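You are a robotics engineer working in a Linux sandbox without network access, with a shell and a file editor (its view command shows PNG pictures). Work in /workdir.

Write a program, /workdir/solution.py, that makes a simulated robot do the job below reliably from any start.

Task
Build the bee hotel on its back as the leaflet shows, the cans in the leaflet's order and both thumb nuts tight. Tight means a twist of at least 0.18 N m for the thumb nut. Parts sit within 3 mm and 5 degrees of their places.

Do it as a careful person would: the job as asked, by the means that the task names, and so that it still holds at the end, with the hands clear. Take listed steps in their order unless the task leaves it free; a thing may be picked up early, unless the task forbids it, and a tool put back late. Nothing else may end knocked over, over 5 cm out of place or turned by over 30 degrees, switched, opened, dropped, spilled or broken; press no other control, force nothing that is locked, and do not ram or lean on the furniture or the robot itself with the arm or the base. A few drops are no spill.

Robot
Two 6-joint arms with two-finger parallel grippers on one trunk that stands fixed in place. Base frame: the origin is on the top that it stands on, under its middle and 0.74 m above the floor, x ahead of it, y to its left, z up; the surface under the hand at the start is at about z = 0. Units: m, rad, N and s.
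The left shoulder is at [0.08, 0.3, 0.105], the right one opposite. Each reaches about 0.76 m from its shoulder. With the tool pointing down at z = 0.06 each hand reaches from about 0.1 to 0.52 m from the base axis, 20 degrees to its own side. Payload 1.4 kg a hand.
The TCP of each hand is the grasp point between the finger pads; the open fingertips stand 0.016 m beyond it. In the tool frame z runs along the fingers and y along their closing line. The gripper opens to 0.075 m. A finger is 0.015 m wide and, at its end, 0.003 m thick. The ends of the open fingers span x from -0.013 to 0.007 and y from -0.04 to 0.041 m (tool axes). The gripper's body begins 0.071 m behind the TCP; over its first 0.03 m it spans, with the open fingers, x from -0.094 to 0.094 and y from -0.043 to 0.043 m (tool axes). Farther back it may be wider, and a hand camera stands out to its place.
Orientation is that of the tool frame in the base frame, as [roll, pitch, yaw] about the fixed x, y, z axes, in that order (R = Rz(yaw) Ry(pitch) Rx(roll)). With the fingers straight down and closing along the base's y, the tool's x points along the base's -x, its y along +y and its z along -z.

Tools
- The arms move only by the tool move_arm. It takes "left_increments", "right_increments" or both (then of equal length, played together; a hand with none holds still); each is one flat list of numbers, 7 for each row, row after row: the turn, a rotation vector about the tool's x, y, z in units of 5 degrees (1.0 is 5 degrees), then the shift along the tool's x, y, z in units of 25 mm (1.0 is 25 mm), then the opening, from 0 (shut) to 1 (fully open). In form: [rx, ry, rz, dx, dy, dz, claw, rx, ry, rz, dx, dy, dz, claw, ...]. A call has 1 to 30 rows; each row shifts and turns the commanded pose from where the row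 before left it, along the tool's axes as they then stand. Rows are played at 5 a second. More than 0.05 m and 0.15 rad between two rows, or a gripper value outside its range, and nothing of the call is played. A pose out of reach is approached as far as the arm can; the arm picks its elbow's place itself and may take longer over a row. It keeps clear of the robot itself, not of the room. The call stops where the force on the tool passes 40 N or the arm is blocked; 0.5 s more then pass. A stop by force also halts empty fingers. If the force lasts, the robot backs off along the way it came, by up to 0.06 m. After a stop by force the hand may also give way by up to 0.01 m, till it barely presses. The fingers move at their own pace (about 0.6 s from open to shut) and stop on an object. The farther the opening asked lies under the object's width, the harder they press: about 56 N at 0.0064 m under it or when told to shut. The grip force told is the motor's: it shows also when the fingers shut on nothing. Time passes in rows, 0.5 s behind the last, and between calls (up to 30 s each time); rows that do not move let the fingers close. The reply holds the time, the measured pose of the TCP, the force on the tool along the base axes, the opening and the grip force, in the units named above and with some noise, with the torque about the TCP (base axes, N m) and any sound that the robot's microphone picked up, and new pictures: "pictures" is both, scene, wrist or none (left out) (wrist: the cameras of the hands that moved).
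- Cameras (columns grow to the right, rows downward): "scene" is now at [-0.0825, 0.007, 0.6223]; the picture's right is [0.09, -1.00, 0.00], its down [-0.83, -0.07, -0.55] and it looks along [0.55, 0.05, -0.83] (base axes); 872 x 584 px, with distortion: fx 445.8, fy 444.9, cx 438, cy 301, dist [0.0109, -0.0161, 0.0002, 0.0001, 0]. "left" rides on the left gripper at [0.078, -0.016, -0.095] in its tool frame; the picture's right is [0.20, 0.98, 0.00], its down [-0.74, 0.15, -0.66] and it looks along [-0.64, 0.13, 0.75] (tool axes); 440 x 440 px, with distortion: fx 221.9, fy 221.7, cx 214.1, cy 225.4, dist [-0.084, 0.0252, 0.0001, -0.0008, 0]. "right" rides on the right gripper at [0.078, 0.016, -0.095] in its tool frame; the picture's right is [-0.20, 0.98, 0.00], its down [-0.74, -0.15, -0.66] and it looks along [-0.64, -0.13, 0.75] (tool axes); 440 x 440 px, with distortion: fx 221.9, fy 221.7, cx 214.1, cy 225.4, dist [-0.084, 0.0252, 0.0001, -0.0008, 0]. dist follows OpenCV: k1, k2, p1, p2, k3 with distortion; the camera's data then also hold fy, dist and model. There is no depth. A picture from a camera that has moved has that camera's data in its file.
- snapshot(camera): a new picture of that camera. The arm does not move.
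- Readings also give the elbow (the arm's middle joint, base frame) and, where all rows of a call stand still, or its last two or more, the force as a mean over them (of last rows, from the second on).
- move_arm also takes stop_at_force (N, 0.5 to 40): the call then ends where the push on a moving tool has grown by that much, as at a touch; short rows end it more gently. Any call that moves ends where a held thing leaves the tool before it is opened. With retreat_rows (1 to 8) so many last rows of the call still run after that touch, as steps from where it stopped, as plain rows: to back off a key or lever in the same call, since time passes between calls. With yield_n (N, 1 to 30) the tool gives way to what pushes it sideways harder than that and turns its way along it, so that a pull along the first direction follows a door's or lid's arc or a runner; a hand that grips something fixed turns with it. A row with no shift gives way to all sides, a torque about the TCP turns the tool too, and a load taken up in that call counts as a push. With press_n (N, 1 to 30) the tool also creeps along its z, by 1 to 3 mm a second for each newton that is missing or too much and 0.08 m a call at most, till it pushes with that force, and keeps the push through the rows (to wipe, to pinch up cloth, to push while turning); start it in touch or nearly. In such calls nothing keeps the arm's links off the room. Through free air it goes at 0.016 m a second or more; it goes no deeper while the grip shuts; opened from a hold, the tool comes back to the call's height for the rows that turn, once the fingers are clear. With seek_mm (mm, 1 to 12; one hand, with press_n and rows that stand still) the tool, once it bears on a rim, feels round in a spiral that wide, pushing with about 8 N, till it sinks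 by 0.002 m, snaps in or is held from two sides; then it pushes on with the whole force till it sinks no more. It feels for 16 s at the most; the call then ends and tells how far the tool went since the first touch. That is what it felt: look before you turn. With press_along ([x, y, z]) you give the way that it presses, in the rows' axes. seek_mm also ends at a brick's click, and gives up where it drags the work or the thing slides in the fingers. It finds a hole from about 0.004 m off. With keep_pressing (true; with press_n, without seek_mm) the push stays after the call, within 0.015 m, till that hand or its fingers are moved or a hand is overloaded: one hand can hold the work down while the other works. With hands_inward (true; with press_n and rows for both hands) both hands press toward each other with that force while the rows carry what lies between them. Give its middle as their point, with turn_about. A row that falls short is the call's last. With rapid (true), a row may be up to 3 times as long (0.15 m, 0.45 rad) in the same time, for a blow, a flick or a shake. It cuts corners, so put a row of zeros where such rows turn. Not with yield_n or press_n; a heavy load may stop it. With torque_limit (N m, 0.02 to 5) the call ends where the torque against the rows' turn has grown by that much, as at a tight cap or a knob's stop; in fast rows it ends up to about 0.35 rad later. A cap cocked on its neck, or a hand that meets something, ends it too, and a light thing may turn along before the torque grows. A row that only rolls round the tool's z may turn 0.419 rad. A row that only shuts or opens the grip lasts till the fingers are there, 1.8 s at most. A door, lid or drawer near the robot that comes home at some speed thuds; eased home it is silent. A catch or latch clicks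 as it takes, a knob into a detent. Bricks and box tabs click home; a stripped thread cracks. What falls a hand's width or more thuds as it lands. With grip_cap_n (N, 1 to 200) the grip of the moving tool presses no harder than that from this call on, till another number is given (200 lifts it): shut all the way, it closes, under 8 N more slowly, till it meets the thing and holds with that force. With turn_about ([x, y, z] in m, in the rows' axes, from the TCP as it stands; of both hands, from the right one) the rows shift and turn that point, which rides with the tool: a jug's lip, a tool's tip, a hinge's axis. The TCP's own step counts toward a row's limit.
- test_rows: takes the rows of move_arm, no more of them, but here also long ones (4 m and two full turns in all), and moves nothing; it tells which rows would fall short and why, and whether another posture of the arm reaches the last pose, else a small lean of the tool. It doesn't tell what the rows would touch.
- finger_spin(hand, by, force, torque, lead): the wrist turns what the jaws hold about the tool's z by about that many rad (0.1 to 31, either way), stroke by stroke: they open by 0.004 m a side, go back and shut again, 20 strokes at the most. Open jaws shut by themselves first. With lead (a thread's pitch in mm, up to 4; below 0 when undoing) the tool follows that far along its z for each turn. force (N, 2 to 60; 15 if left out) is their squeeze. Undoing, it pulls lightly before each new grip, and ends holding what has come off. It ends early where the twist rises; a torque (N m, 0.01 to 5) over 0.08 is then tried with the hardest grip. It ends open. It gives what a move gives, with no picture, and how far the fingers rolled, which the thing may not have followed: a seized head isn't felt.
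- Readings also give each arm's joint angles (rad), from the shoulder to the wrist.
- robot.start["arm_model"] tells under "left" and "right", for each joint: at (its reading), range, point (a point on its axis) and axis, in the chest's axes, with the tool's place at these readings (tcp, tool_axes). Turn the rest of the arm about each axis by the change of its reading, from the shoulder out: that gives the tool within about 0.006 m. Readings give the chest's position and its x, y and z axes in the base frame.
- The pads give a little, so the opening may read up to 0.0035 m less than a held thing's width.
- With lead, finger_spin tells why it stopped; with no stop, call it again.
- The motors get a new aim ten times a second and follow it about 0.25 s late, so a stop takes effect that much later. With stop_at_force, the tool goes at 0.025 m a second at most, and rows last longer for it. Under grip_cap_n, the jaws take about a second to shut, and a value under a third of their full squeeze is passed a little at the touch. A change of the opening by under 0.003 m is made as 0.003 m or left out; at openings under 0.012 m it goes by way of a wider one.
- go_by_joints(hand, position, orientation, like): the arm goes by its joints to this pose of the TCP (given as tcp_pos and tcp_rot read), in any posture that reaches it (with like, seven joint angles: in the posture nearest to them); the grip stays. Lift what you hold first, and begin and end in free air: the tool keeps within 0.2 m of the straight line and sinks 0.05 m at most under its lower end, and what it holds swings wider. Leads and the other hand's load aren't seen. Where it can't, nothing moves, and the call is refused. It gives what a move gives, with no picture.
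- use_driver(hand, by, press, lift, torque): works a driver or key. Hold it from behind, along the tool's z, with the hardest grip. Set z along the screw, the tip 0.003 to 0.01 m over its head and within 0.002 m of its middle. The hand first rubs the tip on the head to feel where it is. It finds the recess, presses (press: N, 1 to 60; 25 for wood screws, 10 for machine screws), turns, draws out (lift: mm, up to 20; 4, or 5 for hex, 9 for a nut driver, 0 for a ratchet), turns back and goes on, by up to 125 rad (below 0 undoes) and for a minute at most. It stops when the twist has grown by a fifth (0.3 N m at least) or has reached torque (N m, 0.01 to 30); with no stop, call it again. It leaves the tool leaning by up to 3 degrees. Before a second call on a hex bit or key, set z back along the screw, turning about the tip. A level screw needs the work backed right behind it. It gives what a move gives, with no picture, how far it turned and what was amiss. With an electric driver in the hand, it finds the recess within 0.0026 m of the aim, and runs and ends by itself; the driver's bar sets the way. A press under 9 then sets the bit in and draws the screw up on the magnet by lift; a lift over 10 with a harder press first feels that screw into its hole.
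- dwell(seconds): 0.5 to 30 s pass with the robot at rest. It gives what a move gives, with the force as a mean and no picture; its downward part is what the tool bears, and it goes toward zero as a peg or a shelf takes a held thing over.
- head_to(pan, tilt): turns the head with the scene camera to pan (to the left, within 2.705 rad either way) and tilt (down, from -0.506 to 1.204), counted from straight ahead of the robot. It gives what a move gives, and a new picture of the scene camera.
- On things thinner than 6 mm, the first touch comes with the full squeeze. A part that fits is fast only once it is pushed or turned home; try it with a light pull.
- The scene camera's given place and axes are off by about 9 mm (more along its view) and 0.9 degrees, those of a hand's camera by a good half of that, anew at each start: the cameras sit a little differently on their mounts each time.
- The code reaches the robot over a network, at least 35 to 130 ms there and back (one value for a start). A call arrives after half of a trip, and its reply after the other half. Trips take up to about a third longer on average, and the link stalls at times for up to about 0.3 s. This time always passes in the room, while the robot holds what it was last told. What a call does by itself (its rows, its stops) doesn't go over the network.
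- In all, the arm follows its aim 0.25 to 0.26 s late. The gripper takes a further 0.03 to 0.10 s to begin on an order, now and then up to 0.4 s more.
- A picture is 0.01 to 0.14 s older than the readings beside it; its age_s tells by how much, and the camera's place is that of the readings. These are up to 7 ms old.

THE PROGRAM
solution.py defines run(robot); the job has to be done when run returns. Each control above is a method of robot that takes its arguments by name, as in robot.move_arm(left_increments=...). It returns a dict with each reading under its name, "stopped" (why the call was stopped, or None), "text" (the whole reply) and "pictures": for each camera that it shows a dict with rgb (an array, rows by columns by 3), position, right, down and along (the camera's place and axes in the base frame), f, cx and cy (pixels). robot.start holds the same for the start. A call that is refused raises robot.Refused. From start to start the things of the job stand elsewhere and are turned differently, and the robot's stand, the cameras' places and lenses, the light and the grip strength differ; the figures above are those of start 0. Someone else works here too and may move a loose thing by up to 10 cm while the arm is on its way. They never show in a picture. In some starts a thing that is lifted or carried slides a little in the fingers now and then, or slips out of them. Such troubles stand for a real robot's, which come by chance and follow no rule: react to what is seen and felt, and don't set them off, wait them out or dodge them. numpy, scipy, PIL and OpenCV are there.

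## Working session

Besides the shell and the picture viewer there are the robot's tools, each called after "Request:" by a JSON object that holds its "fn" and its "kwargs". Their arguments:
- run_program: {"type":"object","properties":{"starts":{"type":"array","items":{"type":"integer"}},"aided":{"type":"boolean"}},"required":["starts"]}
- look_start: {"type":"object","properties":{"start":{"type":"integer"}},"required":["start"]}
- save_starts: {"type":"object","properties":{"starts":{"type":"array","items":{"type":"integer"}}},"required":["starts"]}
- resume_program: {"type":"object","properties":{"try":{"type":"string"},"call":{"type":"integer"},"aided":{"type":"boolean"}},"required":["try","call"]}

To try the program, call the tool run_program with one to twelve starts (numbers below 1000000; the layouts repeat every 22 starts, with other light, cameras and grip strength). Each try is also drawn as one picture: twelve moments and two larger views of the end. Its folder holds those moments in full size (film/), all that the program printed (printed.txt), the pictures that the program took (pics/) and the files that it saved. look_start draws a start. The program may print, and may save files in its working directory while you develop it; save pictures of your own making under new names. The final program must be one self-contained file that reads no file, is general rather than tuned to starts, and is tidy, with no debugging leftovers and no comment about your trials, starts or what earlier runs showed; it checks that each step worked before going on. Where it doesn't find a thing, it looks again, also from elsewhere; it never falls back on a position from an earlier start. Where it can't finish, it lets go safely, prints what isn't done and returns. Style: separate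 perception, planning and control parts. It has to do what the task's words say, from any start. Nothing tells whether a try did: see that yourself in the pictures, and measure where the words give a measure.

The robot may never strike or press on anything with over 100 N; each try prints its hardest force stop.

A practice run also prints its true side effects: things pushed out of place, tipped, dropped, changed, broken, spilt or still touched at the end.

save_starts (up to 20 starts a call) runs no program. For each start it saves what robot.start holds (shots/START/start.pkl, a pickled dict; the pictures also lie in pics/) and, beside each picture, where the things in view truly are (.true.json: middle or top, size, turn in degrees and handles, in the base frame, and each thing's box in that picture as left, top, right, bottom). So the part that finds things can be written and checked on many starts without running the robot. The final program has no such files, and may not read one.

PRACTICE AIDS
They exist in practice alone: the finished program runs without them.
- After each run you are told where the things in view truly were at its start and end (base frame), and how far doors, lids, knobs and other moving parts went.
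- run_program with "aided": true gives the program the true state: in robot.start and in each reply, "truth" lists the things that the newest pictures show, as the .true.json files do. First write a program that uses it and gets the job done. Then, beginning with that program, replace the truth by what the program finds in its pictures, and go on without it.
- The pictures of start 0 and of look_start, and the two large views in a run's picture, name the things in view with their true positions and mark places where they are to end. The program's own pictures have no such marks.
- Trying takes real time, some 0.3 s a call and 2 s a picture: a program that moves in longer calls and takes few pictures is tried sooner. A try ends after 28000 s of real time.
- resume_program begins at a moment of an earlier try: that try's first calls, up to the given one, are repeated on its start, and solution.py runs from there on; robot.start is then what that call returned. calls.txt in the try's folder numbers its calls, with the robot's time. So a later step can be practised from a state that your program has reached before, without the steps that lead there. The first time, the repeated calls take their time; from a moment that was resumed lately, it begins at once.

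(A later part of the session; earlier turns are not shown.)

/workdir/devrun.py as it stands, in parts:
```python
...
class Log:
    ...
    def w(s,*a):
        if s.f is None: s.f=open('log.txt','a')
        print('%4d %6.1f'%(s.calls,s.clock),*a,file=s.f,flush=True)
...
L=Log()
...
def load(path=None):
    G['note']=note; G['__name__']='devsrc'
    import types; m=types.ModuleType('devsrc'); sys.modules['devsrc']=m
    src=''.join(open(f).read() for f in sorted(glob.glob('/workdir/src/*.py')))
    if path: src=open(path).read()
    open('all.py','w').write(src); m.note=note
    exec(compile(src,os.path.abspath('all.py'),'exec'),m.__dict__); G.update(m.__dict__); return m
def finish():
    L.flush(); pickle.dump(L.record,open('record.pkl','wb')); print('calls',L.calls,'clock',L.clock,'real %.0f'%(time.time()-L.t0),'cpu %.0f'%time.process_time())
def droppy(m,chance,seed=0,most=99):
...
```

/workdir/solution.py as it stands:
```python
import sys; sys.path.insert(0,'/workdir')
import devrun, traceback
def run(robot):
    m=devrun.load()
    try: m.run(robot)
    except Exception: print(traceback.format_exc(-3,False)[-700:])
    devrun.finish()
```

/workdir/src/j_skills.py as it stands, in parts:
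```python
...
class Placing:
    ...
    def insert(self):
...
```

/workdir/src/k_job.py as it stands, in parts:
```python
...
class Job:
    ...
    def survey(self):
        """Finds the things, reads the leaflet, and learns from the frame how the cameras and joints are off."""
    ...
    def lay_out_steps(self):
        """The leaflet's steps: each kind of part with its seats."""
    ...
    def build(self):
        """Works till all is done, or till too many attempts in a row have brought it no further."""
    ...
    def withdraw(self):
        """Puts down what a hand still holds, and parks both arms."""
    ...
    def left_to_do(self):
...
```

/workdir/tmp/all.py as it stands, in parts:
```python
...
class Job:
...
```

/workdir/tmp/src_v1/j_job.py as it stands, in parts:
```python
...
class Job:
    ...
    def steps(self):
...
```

Request:
{"fn": "run_program", "kwargs": {"starts": [27,45,46,47,48,49,50,51]}}

```text
start 27: the program ran to its end; ended at 1274 s after 947 calls; force stops 0; side effects: none; picture: runs/046_start27/film.png
truly, at the start (base frame, m): bee hotel frame middle [0.374, 0.122, 0.039], turned -90.0 degrees; divider board middle [0.418, 0.4, 0.031], turned -91.0 degrees; divider board middle [0.47, 0.399, 0.031], turned -91.0 degrees; cane block middle [0.35, 0.359, 0.031], turned -88.0 degrees; bamboo cane middle [0.265, -0.047, 0.042], turned -80.0 degrees; bamboo cane middle [0.306, -0.04, 0.042], turned -80.0 degrees; bamboo cane middle [0.273, -0.09, 0.042], turned -80.0 degrees; bamboo cane middle [0.314, -0.083, 0.042], turned -80.0 degrees; bamboo cane middle [0.28, -0.134, 0.042], turned -80.0 degrees; bamboo cane middle [0.322, -0.126, 0.042], turned -80.0 degrees; bamboo cane middle [0.288, -0.177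, 0.042], turned -80.0 degrees; bamboo cane middle [0.329, -0.17, 0.042], turned -80.0 degrees; nesting can middle [0.163, 0.083, 0.036], turned 88.0 degrees; nesting can middle [0.19, 0.476, 0.036], turned -58.0 degrees; nesting can middle [0.216, 0.293, 0.036], turned 125.0 degrees; drilled log middle [0.279, -0.301, 0.027], turned -87.0 degrees
truly, at the end (base frame, m): bee hotel frame middle [0.373, 0.123, 0.039], turned -90.0 degrees; divider board middle [0.385, 0.123, 0.033], turned 90.0 degrees; divider board middle [0.319, 0.123, 0.033], turned -90.0 degrees; cane block middle [0.351, 0.122, 0.041], turned 90.0 degrees; bamboo cane middle [0.364, 0.143, 0.068], turned -45.0 degrees; bamboo cane middle [0.337, 0.185, 0.068], turned -45.0 degrees; bamboo cane middle [0.365, 0.101, 0.068], turned -45.0 degrees; bamboo cane middle [0.365, 0.059, 0.068], turned -62.0 degrees; bamboo cane middle [0.364, 0.186, 0.068], turned -30.0 degrees; bamboo cane middle [0.338, 0.143, 0.068], turned -44.0 degrees; bamboo cane middle [0.337, 0.059, 0.068], turned -45.0 degrees; bamboo cane middle [0.338, 0.102, 0.068], turned -45.0 degrees; nesting can middle [0.286, 0.179, 0.046], turned 132.0 degrees; nesting can middle [0.286, 0.123, 0.046], turned 121.0 degrees; nesting can middle [0.287, 0.068, 0.046], turned -27.0 degrees; drilled log middle [0.419, 0.123, 0.053], turned 32.0 degrees
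The bee hotel is built, and both thumb nuts are tight.
calls 947 clock 1274.3 real 1579 cpu 73

start 45: the program ran to its end; ended at 1357 s after 1010 calls; force stops 0; side effects: none; picture: runs/046_start45/film.png
truly, at the start (base frame, m): bee hotel frame middle [0.384, 0.003, 0.039], turned -90.0 degrees; divider board middle [0.439, 0.261, 0.031], turned -77.0 degrees; divider board middle [0.49, 0.272, 0.031], turned -77.0 degrees; cane block middle [0.337, 0.219, 0.031], turned 111.0 degrees; bamboo cane middle [0.303, -0.155, 0.042], turned -96.0 degrees; bamboo cane middle [0.345, -0.159, 0.042], turned -96.0 degrees; bamboo cane middle [0.299, -0.199, 0.042], turned -96.0 degrees; bamboo cane middle [0.34, -0.203, 0.042], turned -96.0 degrees; bamboo cane middle [0.294, -0.242, 0.042], turned -96.0 degrees; bamboo cane middle [0.336, -0.247, 0.042], turned -96.0 degrees; bamboo cane middle [0.29, -0.286, 0.042], turned -96.0 degrees; bamboo cane middle [0.332, -0.29, 0.042], turned -96.0 degrees; nesting can middle [0.167, 0.122, 0.036], turned -86.0 degrees; nesting can middle [0.27, 0.385, 0.036], turned 106.0 degrees; nesting can middle [0.076, 0.139, 0.036], turned -121.0 degrees; drilled log middle [0.307, -0.418, 0.027], turned -72.0 degrees
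truly, at the end (base frame, m): bee hotel frame middle [0.383, 0.002, 0.039], turned -91.0 degrees; divider board middle [0.395, 0.001, 0.033], turned -91.0 degrees; divider board middle [0.329, 0.003, 0.033], turned -91.0 degrees; cane block middle [0.361, 0.002, 0.041], turned 89.0 degrees; bamboo cane middle [0.349, 0.066, 0.068], turned -61.0 degrees; bamboo cane middle [0.348, 0.023, 0.068], turned -91.0 degrees; bamboo cane middle [0.374, 0.023, 0.068], turned -77.0 degrees; bamboo cane middle [0.374, -0.02, 0.068], turned -47.0 degrees; bamboo cane middle [0.373, -0.062, 0.068], turned -61.0 degrees; bamboo cane middle [0.376, 0.064, 0.068], turned -62.0 degrees; bamboo cane middle [0.346, -0.019, 0.068], turned -46.0 degrees; bamboo cane middle [0.346, -0.061, 0.068], turned -61.0 degrees; nesting can middle [0.298, 0.059, 0.046], turned -178.0 degrees; nesting can middle [0.297, 0.004, 0.046], turned 29.0 degrees; nesting can middle [0.296, -0.052, 0.046], turned -138.0 degrees; drilled log middle [0.429, 0.0, 0.053], turned -29.0 degrees
The bee hotel is built, and both thumb nuts are tight.
calls 1010 clock 1357.0 real 1653 cpu 66

start 46: the program ran to its end; ended at 1486 s after 1068 calls; force stops 0; side effects: none; picture: runs/046_start46/film.png
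truly, at the start (base frame, m): bee hotel frame middle [0.366, 0.11, 0.039], turned -94.0 degrees; divider board middle [0.436, 0.325, 0.031], turned -91.0 degrees; divider board middle [0.488, 0.324, 0.031], turned -91.0 degrees; cane block middle [0.368, 0.334, 0.031], turned -91.0 degrees; bamboo cane middle [0.323, -0.045, 0.042], turned -108.0 degrees; bamboo cane middle [0.363, -0.058, 0.042], turned -108.0 degrees; bamboo cane middle [0.31, -0.087, 0.042], turned -108.0 degrees; bamboo cane middle [0.35, -0.099, 0.042], turned -108.0 degrees; bamboo cane middle [0.296, -0.129, 0.042], turned -108.0 degrees; bamboo cane middle [0.336, -0.141, 0.042], turned -108.0 degrees; bamboo cane middle [0.283, -0.171, 0.042], turned -108.0 degrees; bamboo cane middle [0.323, -0.183, 0.042], turned -108.0 degrees; nesting can middle [0.241, 0.351, 0.036], turned -135.0 degrees; nesting can middle [0.372, 0.497, 0.036], turned 53.0 degrees; nesting can middle [0.214, 0.524, 0.036], turned 158.0 degrees; drilled log middle [0.389, -0.308, 0.027], turned 128.0 degrees
truly, at the end (base frame, m): bee hotel frame middle [0.365, 0.111, 0.039], turned -94.0 degrees; divider board middle [0.376, 0.111, 0.033], turned 86.0 degrees; divider board middle [0.31, 0.115, 0.033], turned 86.0 degrees; cane block middle [0.343, 0.113, 0.041], turned 86.0 degrees; bamboo cane middle [0.358, 0.133, 0.068], turned -94.0 degrees; bamboo cane middle [0.33, 0.135, 0.068], turned -94.0 degrees; bamboo cane middle [0.333, 0.177, 0.068], turned -64.0 degrees; bamboo cane middle [0.354, 0.092, 0.068], turned -94.0 degrees; bamboo cane middle [0.361, 0.175, 0.068], turned -64.0 degrees; bamboo cane middle [0.352, 0.049, 0.068], turned -79.0 degrees; bamboo cane middle [0.325, 0.052, 0.068], turned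 -109.0 degrees; bamboo cane middle [0.329, 0.094, 0.068], turned -94.0 degrees; nesting can middle [0.282, 0.173, 0.046], turned 118.0 degrees; nesting can middle [0.279, 0.117, 0.046], turned 32.0 degrees; nesting can middle [0.275, 0.062, 0.046], turned 49.0 degrees; drilled log middle [0.41, 0.108, 0.053], turned -156.0 degrees
Trying again: the blue can has moved.
Trying again: the yellow can has slipped out.
Trying again: the log has slipped out.
The bee hotel is built, and both thumb nuts are tight.
calls 1068 clock 1485.5 real 1744 cpu 114

start 47: the program ran to its end; ended at 1345 s after 975 calls; force stops 0; side effects: none; picture: runs/046_start47/film.png
truly, at the start (base frame, m): bee hotel frame middle [0.375, 0.11, 0.039], turned -90.0 degrees; divider board middle [0.426, 0.362, 0.031], turned -95.0 degrees; divider board middle [0.478, 0.358, 0.031], turned -95.0 degrees; cane block middle [0.317, 0.327, 0.031], turned -110.0 degrees; bamboo cane middle [0.284, -0.035, 0.042], turned -87.0 degrees; bamboo cane middle [0.326, -0.033, 0.042], turned -87.0 degrees; bamboo cane middle [0.286, -0.079, 0.042], turned -87.0 degrees; bamboo cane middle [0.328, -0.077, 0.042], turned -87.0 degrees; bamboo cane middle [0.288, -0.123, 0.042], turned -87.0 degrees; bamboo cane middle [0.33, -0.121, 0.042], turned -87.0 degrees; bamboo cane middle [0.29, -0.167, 0.042], turned -87.0 degrees; bamboo cane middle [0.332, -0.165, 0.042], turned -87.0 degrees; nesting can middle [0.144, 0.164, 0.036], turned 65.0 degrees; nesting can middle [0.176, 0.486, 0.036], turned -36.0 degrees; drilled log middle [0.205, -0.197, 0.027], turned -29.0 degrees; drilled cork middle [0.227, -0.036, 0.023], turned -86.0 degrees
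truly, at the end (base frame, m): bee hotel frame middle [0.374, 0.111, 0.039], turned -90.0 degrees; divider board middle [0.386, 0.111, 0.033], turned 90.0 degrees; divider board middle [0.319, 0.111, 0.033], turned 90.0 degrees; cane block middle [0.353, 0.112, 0.041], turned 90.0 degrees; bamboo cane middle [0.339, 0.175, 0.068], turned -45.0 degrees; bamboo cane middle [0.339, 0.091, 0.068], turned -90.0 degrees; bamboo cane middle [0.366, 0.09, 0.068], turned -60.0 degrees; bamboo cane middle [0.366, 0.175, 0.068], turned -60.0 degrees; bamboo cane middle [0.365, 0.133, 0.068], turned -60.0 degrees; bamboo cane middle [0.339, 0.133, 0.068], turned -60.0 degrees; bamboo cane middle [0.339, 0.048, 0.068], turned -59.0 degrees; bamboo cane middle [0.367, 0.048, 0.068], turned -74.0 degrees; nesting can middle [0.287, 0.168, 0.046], turned -24.0 degrees; nesting can middle [0.288, 0.111, 0.046], turned 130.0 degrees; nesting can middle [0.287, 0.057, 0.046], turned 78.0 degrees; drilled log middle [0.42, 0.111, 0.053], turned 91.0 degrees
Trying again: the roof has slipped out.
The bee hotel is built, and both thumb nuts are tight.
calls 975 clock 1344.8 real 1617 cpu 81

start 48: the program ran to its end; ended at 1282 s after 975 calls; force stops 0; side effects: none; picture: runs/046_start48/film.png
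truly, at the start (base frame, m): bee hotel frame middle [0.382, 0.124, 0.039], turned -89.0 degrees; divider board middle [0.425, 0.386, 0.031], turned -90.0 degrees; divider board middle [0.477, 0.386, 0.031], turned -90.0 degrees; cane block middle [0.351, 0.374, 0.031], turned -86.0 degrees; bamboo cane middle [0.322, -0.041, 0.042], turned -102.0 degrees; bamboo cane middle [0.363, -0.049, 0.042], turned -102.0 degrees; bamboo cane middle [0.313, -0.084, 0.042], turned -102.0 degrees; bamboo cane middle [0.354, -0.092, 0.042], turned -102.0 degrees; bamboo cane middle [0.304, -0.127, 0.042], turned -102.0 degrees; bamboo cane middle [0.345, -0.136, 0.042], turned -102.0 degrees; bamboo cane middle [0.295, -0.17, 0.042], turned -102.0 degrees; bamboo cane middle [0.336, -0.179, 0.042], turned -102.0 degrees; nesting can middle [0.111, 0.145, 0.036], turned -134.0 degrees; nesting can middle [0.185, 0.242, 0.036], turned -129.0 degrees; drilled log middle [0.281, -0.36, 0.027], turned 10.0 degrees; drilled cork middle [0.116, -0.173, 0.023], turned 106.0 degrees
truly, at the end (base frame, m): bee hotel frame middle [0.381, 0.125, 0.039], turned -88.0 degrees; divider board middle [0.392, 0.126, 0.033], turned 92.0 degrees; divider board middle [0.326, 0.124, 0.033], turned -88.0 degrees; cane block middle [0.359, 0.125, 0.041], turned 92.0 degrees; bamboo cane middle [0.371, 0.147, 0.068], turned -74.0 degrees; bamboo cane middle [0.342, 0.188, 0.068], turned -74.0 degrees; bamboo cane middle [0.37, 0.188, 0.068], turned -58.0 degrees; bamboo cane middle [0.345, 0.103, 0.068], turned -43.0 degrees; bamboo cane middle [0.373, 0.104, 0.068], turned -74.0 degrees; bamboo cane middle [0.344, 0.146, 0.068], turned -74.0 degrees; bamboo cane middle [0.375, 0.062, 0.068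], turned -89.0 degrees; bamboo cane middle [0.347, 0.061, 0.068], turned -87.0 degrees; nesting can middle [0.293, 0.178, 0.046], turned 137.0 degrees; nesting can middle [0.294, 0.122, 0.046], turned 97.0 degrees; nesting can middle [0.296, 0.066, 0.046], turned -5.0 degrees; drilled log middle [0.427, 0.127, 0.053], turned 146.0 degrees
The bee hotel is built, and both thumb nuts are tight.
calls 975 clock 1281.8 real 1563 cpu 72

start 49: the program ran to its end; ended at 1268 s after 945 calls; force stops 0; side effects: none; picture: runs/046_start49/film.png
truly, at the start (base frame, m): bee hotel frame middle [0.374, 0.122, 0.039], turned -90.0 degrees; divider board middle [0.418, 0.4, 0.031], turned -91.0 degrees; divider board middle [0.47, 0.399, 0.031], turned -91.0 degrees; cane block middle [0.35, 0.359, 0.031], turned -88.0 degrees; bamboo cane middle [0.265, -0.047, 0.042], turned -80.0 degrees; bamboo cane middle [0.306, -0.04, 0.042], turned -80.0 degrees; bamboo cane middle [0.273, -0.09, 0.042], turned -80.0 degrees; bamboo cane middle [0.314, -0.083, 0.042], turned -80.0 degrees; bamboo cane middle [0.28, -0.134, 0.042], turned -80.0 degrees; bamboo cane middle [0.322, -0.126, 0.042], turned -80.0 degrees; bamboo cane middle [0.288, -0.177, 0.042], turned -80.0 degrees; bamboo cane middle [0.329, -0.17, 0.042], turned -80.0 degrees; nesting can middle [0.163, 0.083, 0.036], turned 88.0 degrees; nesting can middle [0.19, 0.476, 0.036], turned -58.0 degrees; nesting can middle [0.216, 0.293, 0.036], turned 125.0 degrees; drilled log middle [0.279, -0.301, 0.027], turned -87.0 degrees
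truly, at the end (base frame, m): bee hotel frame middle [0.374, 0.123, 0.039], turned -90.0 degrees; divider board middle [0.319, 0.123, 0.033], turned 90.0 degrees; divider board middle [0.385, 0.123, 0.033], turned -90.0 degrees; cane block middle [0.352, 0.123, 0.041], turned 90.0 degrees; bamboo cane middle [0.338, 0.186, 0.068], turned -31.0 degrees; bamboo cane middle [0.365, 0.143, 0.068], turned -60.0 degrees; bamboo cane middle [0.364, 0.102, 0.068], turned -45.0 degrees; bamboo cane middle [0.364, 0.06, 0.068], turned -75.0 degrees; bamboo cane middle [0.365, 0.186, 0.068], turned -31.0 degrees; bamboo cane middle [0.339, 0.144, 0.068], turned -45.0 degrees; bamboo cane middle [0.338, 0.061, 0.068], turned -60.0 degrees; bamboo cane middle [0.337, 0.101, 0.068], turned -45.0 degrees; nesting can middle [0.287, 0.178, 0.046], turned 147.0 degrees; nesting can middle [0.287, 0.123, 0.046], turned 123.0 degrees; nesting can middle [0.289, 0.067, 0.046], turned -26.0 degrees; drilled log middle [0.42, 0.122, 0.053], turned 33.0 degrees
The bee hotel is built, and both thumb nuts are tight.
calls 945 clock 1268.2 real 1552 cpu 77

start 50: the program ran to its end; ended at 1200 s after 818 calls; force stops 0; side effects: none; picture: runs/046_start50/film.png
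truly, at the start (base frame, m): bee hotel frame middle [0.298, 0.262, 0.039], turned -90.0 degrees; divider board middle [0.427, 0.468, 0.031], turned -93.0 degrees; divider board middle [0.479, 0.466, 0.031], turned -93.0 degrees; cane block middle [0.326, 0.489, 0.031], turned -95.0 degrees; bamboo cane middle [0.312, 0.027, 0.042], turned -88.0 degrees; bamboo cane middle [0.354, 0.029, 0.042], turned -88.0 degrees; bamboo cane middle [0.314, -0.017, 0.042], turned -88.0 degrees; bamboo cane middle [0.356, -0.015, 0.042], turned -88.0 degrees; bamboo cane middle [0.316, -0.061, 0.042], turned -88.0 degrees; bamboo cane middle [0.358, -0.059, 0.042], turned -88.0 degrees; bamboo cane middle [0.318, -0.105, 0.042], turned -88.0 degrees; bamboo cane middle [0.36, -0.103, 0.042], turned -88.0 degrees; nesting can middle [0.099, 0.096, 0.036], turned -177.0 degrees; nesting can middle [0.195, 0.607, 0.036], turned -20.0 degrees; nesting can middle [0.183, 0.423, 0.036], turned -116.0 degrees; drilled log middle [0.231, -0.06, 0.027], turned -122.0 degrees
truly, at the end (base frame, m): bee hotel frame middle [0.297, 0.262, 0.039], turned -91.0 degrees; divider board middle [0.243, 0.263, 0.033], turned 89.0 degrees; divider board middle [0.308, 0.263, 0.033], turned 89.0 degrees; cane block middle [0.276, 0.263, 0.041], turned 90.0 degrees; bamboo cane middle [0.263, 0.325, 0.068], turned -46.0 degrees; bamboo cane middle [0.262, 0.242, 0.068], turned -60.0 degrees; bamboo cane middle [0.262, 0.199, 0.068], turned -30.0 degrees; bamboo cane middle [0.263, 0.283, 0.068], turned -45.0 degrees; bamboo cane middle [0.289, 0.2, 0.068], turned -60.0 degrees; bamboo cane middle [0.29, 0.325, 0.068], turned -31.0 degrees; bamboo cane middle [0.289, 0.283, 0.068], turned -30.0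 degrees; bamboo cane middle [0.289, 0.242, 0.068], turned -45.0 degrees; nesting can middle [0.213, 0.32, 0.046], turned -72.0 degrees; nesting can middle [0.212, 0.262, 0.046], turned -141.0 degrees; nesting can middle [0.21, 0.209, 0.046], turned 63.0 degrees; drilled log middle [0.343, 0.262, 0.053], turned -63.0 degrees
Trying again: the roof has moved.
The bee hotel is built, and both thumb nuts are tight.
calls 818 clock 1200.0 real 1482 cpu 52

start 51: the program ran to its end; ended at 1185 s after 921 calls; force stops 0; side effects: none; picture: runs/046_start51/film.png
truly, at the start (base frame, m): bee hotel frame middle [0.375, 0.21, 0.039], turned -90.0 degrees; divider board middle [0.382, 0.453, 0.031], turned -112.0 degrees; divider board middle [0.43, 0.433, 0.031], turned -112.0 degrees; cane block middle [0.256, 0.551, 0.031], turned 86.0 degrees; bamboo cane middle [0.297, 0.028, 0.042], turned -93.0 degrees; bamboo cane middle [0.339, 0.026, 0.042], turned -93.0 degrees; bamboo cane middle [0.295, -0.016, 0.042], turned -93.0 degrees; bamboo cane middle [0.337, -0.018, 0.042], turned -93.0 degrees; bamboo cane middle [0.293, -0.06, 0.042], turned -93.0 degrees; bamboo cane middle [0.335, -0.062, 0.042], turned -93.0 degrees; bamboo cane middle [0.29, -0.104, 0.042], turned -93.0 degrees; bamboo cane middle [0.332, -0.106, 0.042], turned -93.0 degrees; nesting can middle [0.169, 0.225, 0.036], turned 9.0 degrees; nesting can middle [0.4, 0.606, 0.036], turned -158.0 degrees; drilled log middle [0.131, 0.086, 0.027], turned 55.0 degrees; drilled cork middle [0.33, 0.081, 0.023], turned -76.0 degrees
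truly, at the end (base frame, m): bee hotel frame middle [0.374, 0.211, 0.039], turned -90.0 degrees; divider board middle [0.319, 0.212, 0.033], turned 90.0 degrees; divider board middle [0.385, 0.211, 0.033], turned 90.0 degrees; cane block middle [0.352, 0.21, 0.041], turned -90.0 degrees; bamboo cane middle [0.365, 0.148, 0.068], turned -75.0 degrees; bamboo cane middle [0.338, 0.232, 0.068], turned -60.0 degrees; bamboo cane middle [0.366, 0.274, 0.068], turned -45.0 degrees; bamboo cane middle [0.365, 0.189, 0.068], turned -60.0 degrees; bamboo cane middle [0.338, 0.274, 0.068], turned -60.0 degrees; bamboo cane middle [0.365, 0.232, 0.068], turned -60.0 degrees; bamboo cane middle [0.338, 0.19, 0.068], turned -45.0 degrees; bamboo cane middle [0.337, 0.148, 0.068], turned -60.0 degrees; nesting can middle [0.287, 0.268, 0.046], turned -22.0 degrees; nesting can middle [0.289, 0.21, 0.046], turned 126.0 degrees; nesting can middle [0.287, 0.154, 0.046], turned 66.0 degrees; drilled log middle [0.421, 0.211, 0.053], turned 115.0 degrees
The bee hotel is built, and both thumb nuts are tight.
calls 921 clock 1184.6 real 1463 cpu 61
```

View /workdir/runs/046_start47/film.png

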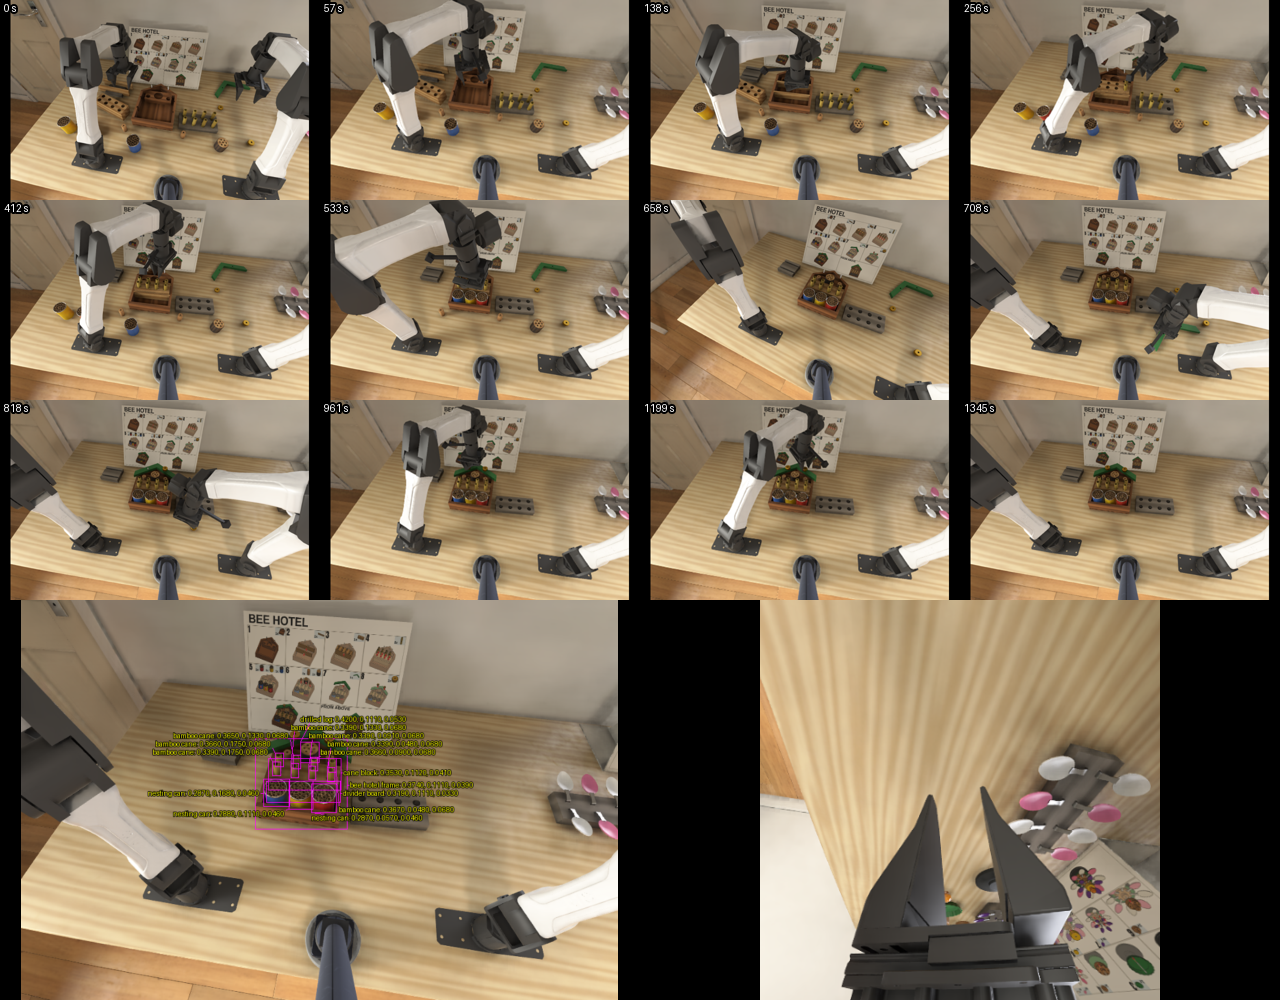

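```bash
cd /workdir; cp -r src bak/src_ctx13a; for s in 27 46 47 50; do echo == $s; python3 lg.py 046_start$s -s | cut -c1-260 | grep -v " D[-0-9.]* T\{1,3\} *$" | grep -v "^survey\|sweep" | head -14; done; grep -n "see left stand" runs/046_start27/log.txt | head -8; grep -h "adopt stand" runs/046*/log.txt
```

```text
== 27
413 red can left 5.14 D-0.4 TT cans 0.98 0.32 0.71 
580 thumb nut right 3.10 on 0.45 0.86 pull 0.62 0.75 TTT 
613 thumb nut left 1.33 on 2.16 0.10 pull 2.08 6.23 B6.4/6.4 on 0.42 0.21 pull 0.11 0.76 TTT 
== 46
336 blue can left 2.86 adopt blue can (315.4 312.6 0.0 y0.0 l0.0) merit 0.49 SETBACK the blue can has moved 
373 yellow can left 3.88 STOP('stopped in row 5 (left hand): the held thing left the tool; the comma) SETBACK the yellow can has slipped out adopt yellow can on its side (329.3 463.3 0.0 y174.5 l0.0) merit 0.46 trace 3 side 0.91/0.82 (330.7 463.5 -2.2 y174.1 l
486 red can left 5.81 D0.8 TT cans 0.41 1.06 0.65 
574 log right 5.09 relay STOP('stopped in row 11 (right hand): the held thing left the tool; the com) SETBACK the log has slipped out adopt log on its side (440.5 -328.3 0.0 y40.9 l0.0) merit 0.29 trace 5 side 0.87/0.78 (440.6 -328.9 0.1 y41.2 l1.0) side 0.86/
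708 thumb nut right 2.76 on 0.96 0.25 pull 0.44 0.96 TTT 
738 thumb nut left 2.36 on -0.06 0.59 pull 0.25 1.34 TTT 
== 47
24 divider left 0.86 B-4.1/-2.7 D3.7 TT[1.0 -0.7 0.1 -0.8 1.9 4.2] TT[0.3 -2.0 0.3 -0.8 0.6 3.3] 
307 cane left 0.64 D0.1 TFT 
333 cane left 1.09 D-0.0 TFT 
427 red can left 4.17 D1.0 TT cans 1.18 0.98 1.36 
489 cork left 0.05 D-0.6 TT[0.2 0.0 -0.1 -0.8 1.3 3.0] 
552 roof right 6.07 relay STOP('stopped in row 1 (right hand): the held thing left the tool; the comm) SETBACK the roof has slipped out adopt roof (590.0 -276.7 0.0 y28.5 l0.0) merit 0.77 trace 3 roof 0.89/0.88 (591.3 -277.7 -0.3 y28.5 l0.1) roof 0.89/0.88 (59
638 thumb nut right 2.84 on 0.22 0.22 pull 0.16 1.21 TTT 
693 thumb nut left 0.11 on -1.58 0.65 pull 0.27 -0.28 TTT 
== 50
298 cane left 0.89 D0.2 TFT 
391 red can left 5.76 D0.5 TT cans 1.16 1.83 0.71 
502 roof left 4.82 adopt roof (575.4 -178.5 0.0 y-10.7 l0.0) merit 0.27 SETBACK the roof has moved 
540 thumb nut left 4.51 on 1.57 0.62 pull 2.16 0.37 TTT[0.3 -0.6 -0.5 0.7 0.3 3.5] 
570 thumb nut left 4.05 on 0.73 0.40 pull 0.93 0.89 FTT[1.0 0.3 0.0 -1.3 2.9 2.1] 
190:  30   68.0    see left stand 0.13 s1 n202 [-0.00 0.01 0.07 | 0.4 0.4 -0.1]
191:  30   68.0    see left stand 0.21 s13 n174 [-0.27 0.61 -0.60 | -12.5 -11.7 0.3] loose 1
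192:  30   68.0    see left stand 0.67 s7 n194 [0.10 -0.34 -2.15 | 30.1 -12.8 0.5] loose 3
200:  32   69.1    see left stand 0.64 s7 n202 [0.02 0.04 -0.06 | -0.5 0.8 0.3]
211:  37   73.3    see left stand 0.67 s6 n159 [0.01 -0.03 -0.06 | -0.2 0.6 0.5]
288:  64  101.2    see left stand 0.70 s1 n160 [-0.01 -0.09 -0.03 | 0.1 0.0 0.1]
295:  66  102.1    see left stand 0.69 s1 n147 [0.02 -0.04 -0.05 | 0.2 -0.1 0.2]
306:  71  106.3    see left stand 0.75 s3 n86 [0.00 0.04 -0.01 | -0.4 -0.0 -0.1]
  26   61.6   adopt stand (418.4 406.8 0.0 y1.3 l0.0) merit 0.00
   0    0.0   adopt stand (462.6 257.3 0.0 y12.2 l0.0) merit 0.49
   0    0.0   adopt stand (449.8 316.8 0.0 y-2.3 l0.0) merit 0.18
   0    0.0   adopt stand (442.0 362.4 0.0 y175.7 l0.0) merit 0.24
  25   61.3   adopt stand (449.3 385.7 0.0 y0.2 l0.0) merit 0.40
  32   67.2   adopt stand (435.1 397.5 0.0 y-1.0 l0.0) merit 0.08
   4   14.9   adopt stand (460.8 462.9 0.0 y176.7 l0.0) merit 0.21
   4   14.8   adopt stand (413.0 442.6 0.0 y158.0 l0.0) merit 0.23
```

```bash
cd /workdir && sed -n '/^def droppy/,$p' devrun.py; cat lg.py | head -50
```

```text
def droppy(m,chance,seed=0,most=99):
    "lets go of parts during their carry, to practise the recovery; chance: kind name -> probability"
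    rng=np.random.default_rng(seed); arrive,follow=m.Placing.arrive,m.Arm.follow; st={'armed':False,'n':0}
    def arr(s):
        st['armed']=bool(s.seat.owner) and st['n']<most and rng.random()<chance.get(s.kind.name,0)*(0.15 if s.part.has_fallen else 1)
        try: arrive(s)
        finally: st['armed']=False
    def fol(s,path):
        if not(st['armed'] and s.tool.held and len(path)>3): return follow(s,path)
        st['armed']=False; st['n']+=1; k=int(rng.integers(1,min(len(path)-1,14))); poses=s.tool.linkage.forward(s.commands_for(np.array(path[:k+2]))[0]); rows=[]
        for i,pose in enumerate(poses):
            parts=m.math.ceil(max(1e-9,*np.linalg.norm(m.twist_between(s.command,pose).reshape(2,3),axis=1)/(0.14,45)))
            for left in range(parts,0,-1):
                step=m.twist_between(s.command,pose)/left; s.command=m.twisted(s.command,step)
                rows+=[*(step[:3]/(5*m.DEG)),*(step[3:]/25),0 if i<k else min(1,(s.tool.held.kind.width+8)/75)]
        r=s.link.call('move_arm',**{s.hand+'_increments':[float(x) for x in rows[:210]]})[0]; s.command=m.read_pose(r,s.hand) if r['stopped'] or len(rows)>210 else s.command
        L.w('SETBACK dropped on purpose',s.tool.held.kind.name,ps(s.tool.held.pose())); s.link.call('dwell',seconds=1.0)
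        return s.set_fingers(0)
    m.Placing.arrive,m.Arm.follow=arr,fol
"python3 lg.py run [from to [regex]] [-v|-s]: compact log"
import sys,re
run=sys.argv[1]; a=[x for x in sys.argv[2:] if not x.startswith('-')]; lo,hi=(int(a[0]),int(a[1])) if a else (0,1e9); pat=a[2] if len(a)>2 else None
out=[]
for l in open(f'/workdir/runs/{run}/log.txt'):
    try: n=int(l.split()[0])
    except: continue
    if not lo<=n<=hi: continue
    t=l[12:].strip()
    if '-s' in sys.argv:
        if re.match('plan |trace|cans|adopt|SETBACK|blocked|down|placed|survey|refused|call|nut',t):
            t=re.sub(r'\s+',' ',t).replace('[ ','[')
            if t.startswith('plan') : out.append('\n%d '%n+t[5:].replace(' direct',''))
            elif t.startswith('adopt') and n<60: pass
            elif t.startswith('blocked'): out.append('B'+'/'.join('%.1f'%float(x) for x in t.split()[1:]))
            elif t.startswith('down'): out.append('D%.1f'%float(t.split()[-1]))
            elif t.startswith('placed'):
                s=re.findall(r'True|False|None',t); v=[float(x) for x in t[t.rindex('[')+1:-1].split()]
                out.append(''.join(x[0] for x in s)+('' if max(map(abs,v))<2.5 else str([round(x,1) for x in v]).replace(',','')))
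            elif t.startswith('call'):
                if 'out of reach' in t: out.append('OOR')
                elif "'stopped'" in t: out.append('STOP(%s)'%t[t.index("'stopped'")+11:][:70])
                elif 'sound' in t or 'heard' in t: out.append(t[:160])
            elif t.startswith('refused'): out.append('ref')
            elif t.startswith('nut stroke'): out.append('%.1f/%02.0f'%(float(t.split()[2]),100*float(t.split()[3])))
            elif t.startswith('nut torque'): out.append('%02.0f'%(100*float(t.split()[2])))
            elif t.startswith('nut sweep'): out.append('\n%d '%n+t[4:])
            else: out.append(t[:200].replace('nut ','') if t.startswith('nut') else t[:200])
    elif '-v' in sys.argv or not re.match('see |mv |sightings|fingers|checkpoint|route',t) or (pat and re.search(pat,t)): out.append('\n%d %s'%(n,re.sub(r'\s+',' ',t)[:170]))
o=' '.join(out)
if '-q' in sys.argv: o='\n'.join(x for x in o.split('\n') if not re.fullmatch(r'\d+ [a-z ]+ [\d\.]+ D-?[0-2]\.\d T+ ?',x))
print(o)
```

```bash
cd /workdir && cat > tmp/dropdiv.py <<'EOF'
import sys; sys.path.insert(0,'/workdir')
import devrun, traceback, numpy as np
def run(robot):
    m=devrun.load(); L=devrun.L; m.print=lambda *a:None
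    try:
        job=m.Job(robot); w=job.world; job.survey(); job.lay_out_steps()
        devrun.droppy(m,{'divider':1},int(robot.start['left_tcp_pos'][0]*1e6+robot.start['right_tcp_pos'][2]*1e7)+1,1)
        job.steps=[job.steps[0],(m.NUT,[])]
        try: job.build(); print('ok',L.calls)
        except m.Stuck as e: L.w('SETBACK stuck',e); print('stuck',L.calls,e,job.left_to_do())
        job.withdraw()
    except Exception: print(traceback.format_exc(-3,False)[-700:])
    devrun.finish()
EOF
cp tmp/dropdiv.py solution.py
```

```text
(no output)
```

Request:
{"fn": "run_program", "kwargs": {"starts": [0,1,2,7,10,15]}}

```text
start 0: the program ran to its end; ended at 488 s after 285 calls; force stops 0; side effects: none; picture: runs/047_start0/film.png
truly, at the start (base frame, m): bee hotel frame middle [0.332, 0.076, 0.039], turned -87.0 degrees; divider board middle [0.389, 0.34, 0.031], turned -90.0 degrees; divider board middle [0.441, 0.341, 0.031], turned -90.0 degrees; cane block middle [0.31, 0.295, 0.031], turned -90.0 degrees; bamboo cane middle [0.191, -0.091, 0.042], turned -89.0 degrees; bamboo cane middle [0.233, -0.09, 0.042], turned -89.0 degrees; bamboo cane middle [0.192, -0.135, 0.042], turned -89.0 degrees; bamboo cane middle [0.234, -0.134, 0.042], turned -89.0 degrees; bamboo cane middle [0.193, -0.179, 0.042], turned -89.0 degrees; bamboo cane middle [0.235, -0.178, 0.042], turned -89.0 degrees; bamboo cane middle [0.194, -0.223, 0.042], turned -89.0 degrees; bamboo cane middle [0.236, -0.222, 0.042], turned -89.0 degrees; nesting can middle [0.069, 0.152, 0.036], turned -130.0 degrees; nesting can middle [0.213, 0.244, 0.036], turned -119.0 degrees; nesting can middle [0.14, 0.389, 0.036], turned -132.0 degrees; drilled log middle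 [0.19, -0.369, 0.027], turned -117.0 degrees
truly, at the end (base frame, m): bee hotel frame middle [0.332, 0.076, 0.039], turned -87.0 degrees; divider board middle [0.277, 0.073, 0.033], turned 93.0 degrees; divider board middle [0.343, 0.076, 0.033], turned 93.0 degrees; cane block middle [0.309, 0.295, 0.031], turned -90.0 degrees; bamboo cane middle [0.191, -0.091, 0.042], turned -89.0 degrees; bamboo cane middle [0.233, -0.09, 0.042], turned -89.0 degrees; bamboo cane middle [0.192, -0.135, 0.042], turned -89.0 degrees; bamboo cane middle [0.234, -0.134, 0.042], turned -89.0 degrees; bamboo cane middle [0.193, -0.179, 0.042], turned -89.0 degrees; bamboo cane middle [0.235, -0.178, 0.042], turned -89.0 degrees; bamboo cane middle [0.194, -0.223, 0.042], turned -89.0 degrees; bamboo cane middle [0.236, -0.222, 0.042], turned -89.0 degrees; nesting can middle [0.069, 0.152, 0.036], turned -130.0 degrees; nesting can middle [0.213, 0.244, 0.036], turned -119.0 degrees; nesting can middle [0.14, 0.389, 0.036], turned -132.0 degrees; drilled log middle [0.19, -0.369, 0.027], turned -117.0 degrees
ok 282
calls 285 clock 488.2 real 474 cpu 80

start 1: the program ran to its end; ended at 1091 s after 698 calls; force stops 0; side effects: none; picture: runs/047_start1/film.png
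truly, at the start (base frame, m): bee hotel frame middle [0.384, 0.003, 0.039], turned -90.0 degrees; divider board middle [0.439, 0.261, 0.031], turned -77.0 degrees; divider board middle [0.49, 0.272, 0.031], turned -77.0 degrees; cane block middle [0.337, 0.219, 0.031], turned 111.0 degrees; bamboo cane middle [0.303, -0.155, 0.042], turned -96.0 degrees; bamboo cane middle [0.345, -0.159, 0.042], turned -96.0 degrees; bamboo cane middle [0.299, -0.199, 0.042], turned -96.0 degrees; bamboo cane middle [0.34, -0.203, 0.042], turned -96.0 degrees; bamboo cane middle [0.294, -0.242, 0.042], turned -96.0 degrees; bamboo cane middle [0.336, -0.247, 0.042], turned -96.0 degrees; bamboo cane middle [0.29, -0.286, 0.042], turned -96.0 degrees; bamboo cane middle [0.332, -0.29, 0.042], turned -96.0 degrees; nesting can middle [0.167, 0.122, 0.036], turned -86.0 degrees; nesting can middle [0.27, 0.385, 0.036], turned 106.0 degrees; nesting can middle [0.076, 0.139, 0.036], turned -121.0 degrees; drilled log middle [0.307, -0.418, 0.027], turned -72.0 degrees
truly, at the end (base frame, m): bee hotel frame middle [0.401, -0.004, 0.039], turned -93.0 degrees; divider board middle [0.347, -0.001, 0.033], turned -93.0 degrees; divider board middle [0.413, -0.005, 0.033], turned -93.0 degrees; cane block middle [0.337, 0.219, 0.031], turned 111.0 degrees; bamboo cane middle [0.303, -0.155, 0.042], turned -96.0 degrees; bamboo cane middle [0.345, -0.159, 0.042], turned -96.0 degrees; bamboo cane middle [0.299, -0.199, 0.042], turned -96.0 degrees; bamboo cane middle [0.34, -0.203, 0.042], turned -96.0 degrees; bamboo cane middle [0.294, -0.242, 0.042], turned -96.0 degrees; bamboo cane middle [0.336, -0.247, 0.042], turned -96.0 degrees; bamboo cane middle [0.29, -0.286, 0.042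], turned -96.0 degrees; bamboo cane middle [0.332, -0.29, 0.042], turned -96.0 degrees; nesting can middle [0.167, 0.122, 0.036], turned -86.0 degrees; nesting can middle [0.27, 0.385, 0.036], turned 106.0 degrees; nesting can middle [0.076, 0.139, 0.036], turned -121.0 degrees; drilled log middle [0.307, -0.418, 0.027], turned -72.0 degrees
ok 695
calls 698 clock 1091.4 real 982 cpu 162

start 2: the program ran to its end; ended at 1637 s after 643 calls; force stops 0; side effects: none; picture: runs/047_start2/film.png
truly, at the start (base frame, m): bee hotel frame middle [0.366, 0.11, 0.039], turned -94.0 degrees; divider board middle [0.436, 0.325, 0.031], turned -91.0 degrees; divider board middle [0.488, 0.324, 0.031], turned -91.0 degrees; cane block middle [0.368, 0.334, 0.031], turned -91.0 degrees; bamboo cane middle [0.323, -0.045, 0.042], turned -108.0 degrees; bamboo cane middle [0.363, -0.058, 0.042], turned -108.0 degrees; bamboo cane middle [0.31, -0.087, 0.042], turned -108.0 degrees; bamboo cane middle [0.35, -0.099, 0.042], turned -108.0 degrees; bamboo cane middle [0.296, -0.129, 0.042], turned -108.0 degrees; bamboo cane middle [0.336, -0.141, 0.042], turned -108.0 degrees; bamboo cane middle [0.283, -0.171, 0.042], turned -108.0 degrees; bamboo cane middle [0.323, -0.183, 0.042], turned -108.0 degrees; nesting can middle [0.241, 0.351, 0.036], turned -135.0 degrees; nesting can middle [0.372, 0.497, 0.036], turned 53.0 degrees; nesting can middle [0.214, 0.524, 0.036], turned 158.0 degrees; drilled log middle [0.389, -0.308, 0.027], turned 128.0 degrees
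truly, at the end (base frame, m): bee hotel frame middle [0.366, 0.11, 0.039], turned -94.0 degrees; divider board middle [0.311, 0.114, 0.033], turned 86.0 degrees; divider board middle [0.524, 0.169, 0.004], turned -92.0 degrees; cane block middle [0.368, 0.334, 0.031], turned -91.0 degrees; bamboo cane middle [0.323, -0.045, 0.042], turned -108.0 degrees; bamboo cane middle [0.363, -0.058, 0.042], turned -108.0 degrees; bamboo cane middle [0.31, -0.087, 0.042], turned -108.0 degrees; bamboo cane middle [0.35, -0.099, 0.042], turned -108.0 degrees; bamboo cane middle [0.296, -0.129, 0.042], turned -108.0 degrees; bamboo cane middle [0.336, -0.141, 0.042], turned -108.0 degrees; bamboo cane middle [0.283, -0.171, 0.042], turned -108.0 degrees; bamboo cane middle [0.323, -0.183, 0.042], turned -108.0 degrees; nesting can middle [0.241, 0.351, 0.036], turned -135.0 degrees; nesting can middle [0.372, 0.497, 0.036], turned 53.0 degrees; nesting can middle [0.214, 0.524, 0.036], turned 158.0 degrees; drilled log middle [0.389, -0.308, 0.027], turned 128.0 degrees
stuck 643 the work does not get on ['1 x divider to place']
calls 643 clock 1636.3 real 1416 cpu 411

start 7: the program ran to its end; ended at 382 s after 234 calls; force stops 0; side effects: none; picture: runs/047_start7/film.png
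truly, at the start (base frame, m): bee hotel frame middle [0.375, 0.21, 0.039], turned -90.0 degrees; divider board middle [0.382, 0.453, 0.031], turned -112.0 degrees; divider board middle [0.43, 0.433, 0.031], turned -112.0 degrees; cane block middle [0.256, 0.551, 0.031], turned 86.0 degrees; bamboo cane middle [0.297, 0.028, 0.042], turned -93.0 degrees; bamboo cane middle [0.339, 0.026, 0.042], turned -93.0 degrees; bamboo cane middle [0.295, -0.016, 0.042], turned -93.0 degrees; bamboo cane middle [0.337, -0.018, 0.042], turned -93.0 degrees; bamboo cane middle [0.293, -0.06, 0.042], turned -93.0 degrees; bamboo cane middle [0.335, -0.062, 0.042], turned -93.0 degrees; bamboo cane middle [0.29, -0.104, 0.042], turned -93.0 degrees; bamboo cane middle [0.332, -0.106, 0.042], turned -93.0 degrees; nesting can middle [0.169, 0.225, 0.036], turned 9.0 degrees; nesting can middle [0.4, 0.606, 0.036], turned -158.0 degrees; drilled log middle [0.131, 0.086, 0.027], turned 55.0 degrees; drilled cork middle [0.33, 0.081, 0.023], turned -76.0 degrees
truly, at the end (base frame, m): bee hotel frame middle [0.375, 0.21, 0.039], turned -90.0 degrees; divider board middle [0.32, 0.21, 0.033], turned -90.0 degrees; divider board middle [0.386, 0.211, 0.033], turned 90.0 degrees; cane block middle [0.256, 0.551, 0.031], turned 86.0 degrees; bamboo cane middle [0.297, 0.028, 0.042], turned -93.0 degrees; bamboo cane middle [0.339, 0.026, 0.042], turned -93.0 degrees; bamboo cane middle [0.295, -0.016, 0.042], turned -93.0 degrees; bamboo cane middle [0.337, -0.018, 0.042], turned -93.0 degrees; bamboo cane middle [0.293, -0.06, 0.042], turned -93.0 degrees; bamboo cane middle [0.335, -0.062, 0.042], turned -93.0 degrees; bamboo cane middle [0.29, -0.104, 0.042], turned -93.0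 degrees; bamboo cane middle [0.332, -0.106, 0.042], turned -93.0 degrees; nesting can middle [0.169, 0.225, 0.036], turned 9.0 degrees; nesting can middle [0.4, 0.606, 0.036], turned -158.0 degrees; nesting can middle [0.148, 0.358, 0.036], turned -99.0 degrees; drilled log middle [0.131, 0.086, 0.027], turned 55.0 degrees
ok 232
calls 234 clock 382.4 real 400 cpu 67

start 10: the program ran to its end; ended at 296 s after 174 calls; force stops 0; side effects: none; picture: runs/047_start10/film.png
truly, at the start (base frame, m): bee hotel frame middle [0.327, 0.001, 0.039], turned -89.0 degrees; divider board middle [0.446, 0.243, 0.031], turned -90.0 degrees; divider board middle [0.498, 0.243, 0.031], turned -90.0 degrees; cane block middle [0.361, 0.282, 0.031], turned -77.0 degrees; bamboo cane middle [0.259, -0.157, 0.042], turned -95.0 degrees; bamboo cane middle [0.301, -0.161, 0.042], turned -95.0 degrees; bamboo cane middle [0.255, -0.201, 0.042], turned -95.0 degrees; bamboo cane middle [0.297, -0.205, 0.042], turned -95.0 degrees; bamboo cane middle [0.251, -0.245, 0.042], turned -95.0 degrees; bamboo cane middle [0.293, -0.249, 0.042], turned -95.0 degrees; bamboo cane middle [0.247, -0.289, 0.042], turned -95.0 degrees; bamboo cane middle [0.289, -0.293, 0.042], turned -95.0 degrees; nesting can middle [0.255, 0.172, 0.036], turned -76.0 degrees; nesting can middle [0.174, 0.29, 0.036], turned -78.0 degrees; nesting can middle [0.112, 0.14, 0.036], turned 147.0 degrees; drilled cork middle [0.283, -0.359, 0.023], turned -6.0 degrees
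truly, at the end (base frame, m): bee hotel frame middle [0.327, 0.001, 0.039], turned -89.0 degrees; divider board middle [0.272, 0.0, 0.033], turned -90.0 degrees; divider board middle [0.338, 0.001, 0.033], turned 91.0 degrees; cane block middle [0.361, 0.282, 0.031], turned -77.0 degrees; bamboo cane middle [0.259, -0.157, 0.042], turned -95.0 degrees; bamboo cane middle [0.301, -0.161, 0.042], turned -95.0 degrees; bamboo cane middle [0.255, -0.201, 0.042], turned -95.0 degrees; bamboo cane middle [0.297, -0.205, 0.042], turned -95.0 degrees; bamboo cane middle [0.251, -0.245, 0.042], turned -95.0 degrees; bamboo cane middle [0.293, -0.249, 0.042], turned -95.0 degrees; bamboo cane middle [0.247, -0.289, 0.042], turned -95.0 degrees; bamboo cane middle [0.289, -0.293, 0.042], turned -95.0 degrees; nesting can middle [0.255, 0.172, 0.036], turned -76.0 degrees; nesting can middle [0.174, 0.29, 0.036], turned -78.0 degrees; nesting can middle [0.112, 0.14, 0.036], turned 147.0 degrees; drilled log middle [0.149, -0.377, 0.027], turned -175.0 degrees
ok 171
calls 174 clock 295.5 real 284 cpu 41

start 15: the program ran to its end; ended at 390 s after 209 calls; force stops 0; side effects: none; picture: runs/047_start15/film.png
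truly, at the start (base frame, m): bee hotel frame middle [0.379, 0.211, 0.039], turned -96.0 degrees; divider board middle [0.446, 0.451, 0.031], turned -89.0 degrees; divider board middle [0.498, 0.452, 0.031], turned -89.0 degrees; cane block middle [0.322, 0.45, 0.031], turned -54.0 degrees; bamboo cane middle [0.266, 0.039, 0.042], turned -87.0 degrees; bamboo cane middle [0.308, 0.041, 0.042], turned -87.0 degrees; bamboo cane middle [0.268, -0.005, 0.042], turned -87.0 degrees; bamboo cane middle [0.31, -0.003, 0.042], turned -87.0 degrees; bamboo cane middle [0.271, -0.049, 0.042], turned -87.0 degrees; bamboo cane middle [0.313, -0.047, 0.042], turned -87.0 degrees; bamboo cane middle [0.274, -0.093, 0.042], turned -87.0 degrees; bamboo cane middle [0.316, -0.091, 0.042], turned -87.0 degrees; nesting can middle [0.148, 0.197, 0.036], turned 122.0 degrees; nesting can middle [0.328, 0.64, 0.036], turned -157.0 degrees; nesting can middle [0.077, 0.478, 0.036], turned -83.0 degrees; drilled log middle [0.229, -0.213, 0.027], turned -156.0 degrees
truly, at the end (base frame, m): bee hotel frame middle [0.379, 0.211, 0.039], turned -96.0 degrees; divider board middle [0.446, 0.451, 0.031], turned -89.0 degrees; divider board middle [0.576, 0.481, 0.017], turned -135.0 degrees; cane block middle [0.322, 0.45, 0.031], turned -54.0 degrees; bamboo cane middle [0.266, 0.039, 0.042], turned -87.0 degrees; bamboo cane middle [0.308, 0.041, 0.042], turned -87.0 degrees; bamboo cane middle [0.268, -0.005, 0.042], turned -87.0 degrees; bamboo cane middle [0.31, -0.003, 0.042], turned -87.0 degrees; bamboo cane middle [0.271, -0.049, 0.042], turned -87.0 degrees; bamboo cane middle [0.313, -0.047, 0.042], turned -87.0 degrees; bamboo cane middle [0.274, -0.093, 0.042],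 turned -87.0 degrees; bamboo cane middle [0.316, -0.091, 0.042], turned -87.0 degrees; nesting can middle [0.148, 0.197, 0.036], turned 122.0 degrees; nesting can middle [0.328, 0.64, 0.036], turned -157.0 degrees; nesting can middle [0.077, 0.478, 0.036], turned -83.0 degrees; drilled log middle [0.229, -0.213, 0.027], turned -156.0 degrees
stuck 172 there is no place to put the divider on its side down ['2 x divider to place']
calls 209 clock 390.3 real 416 cpu 114
```

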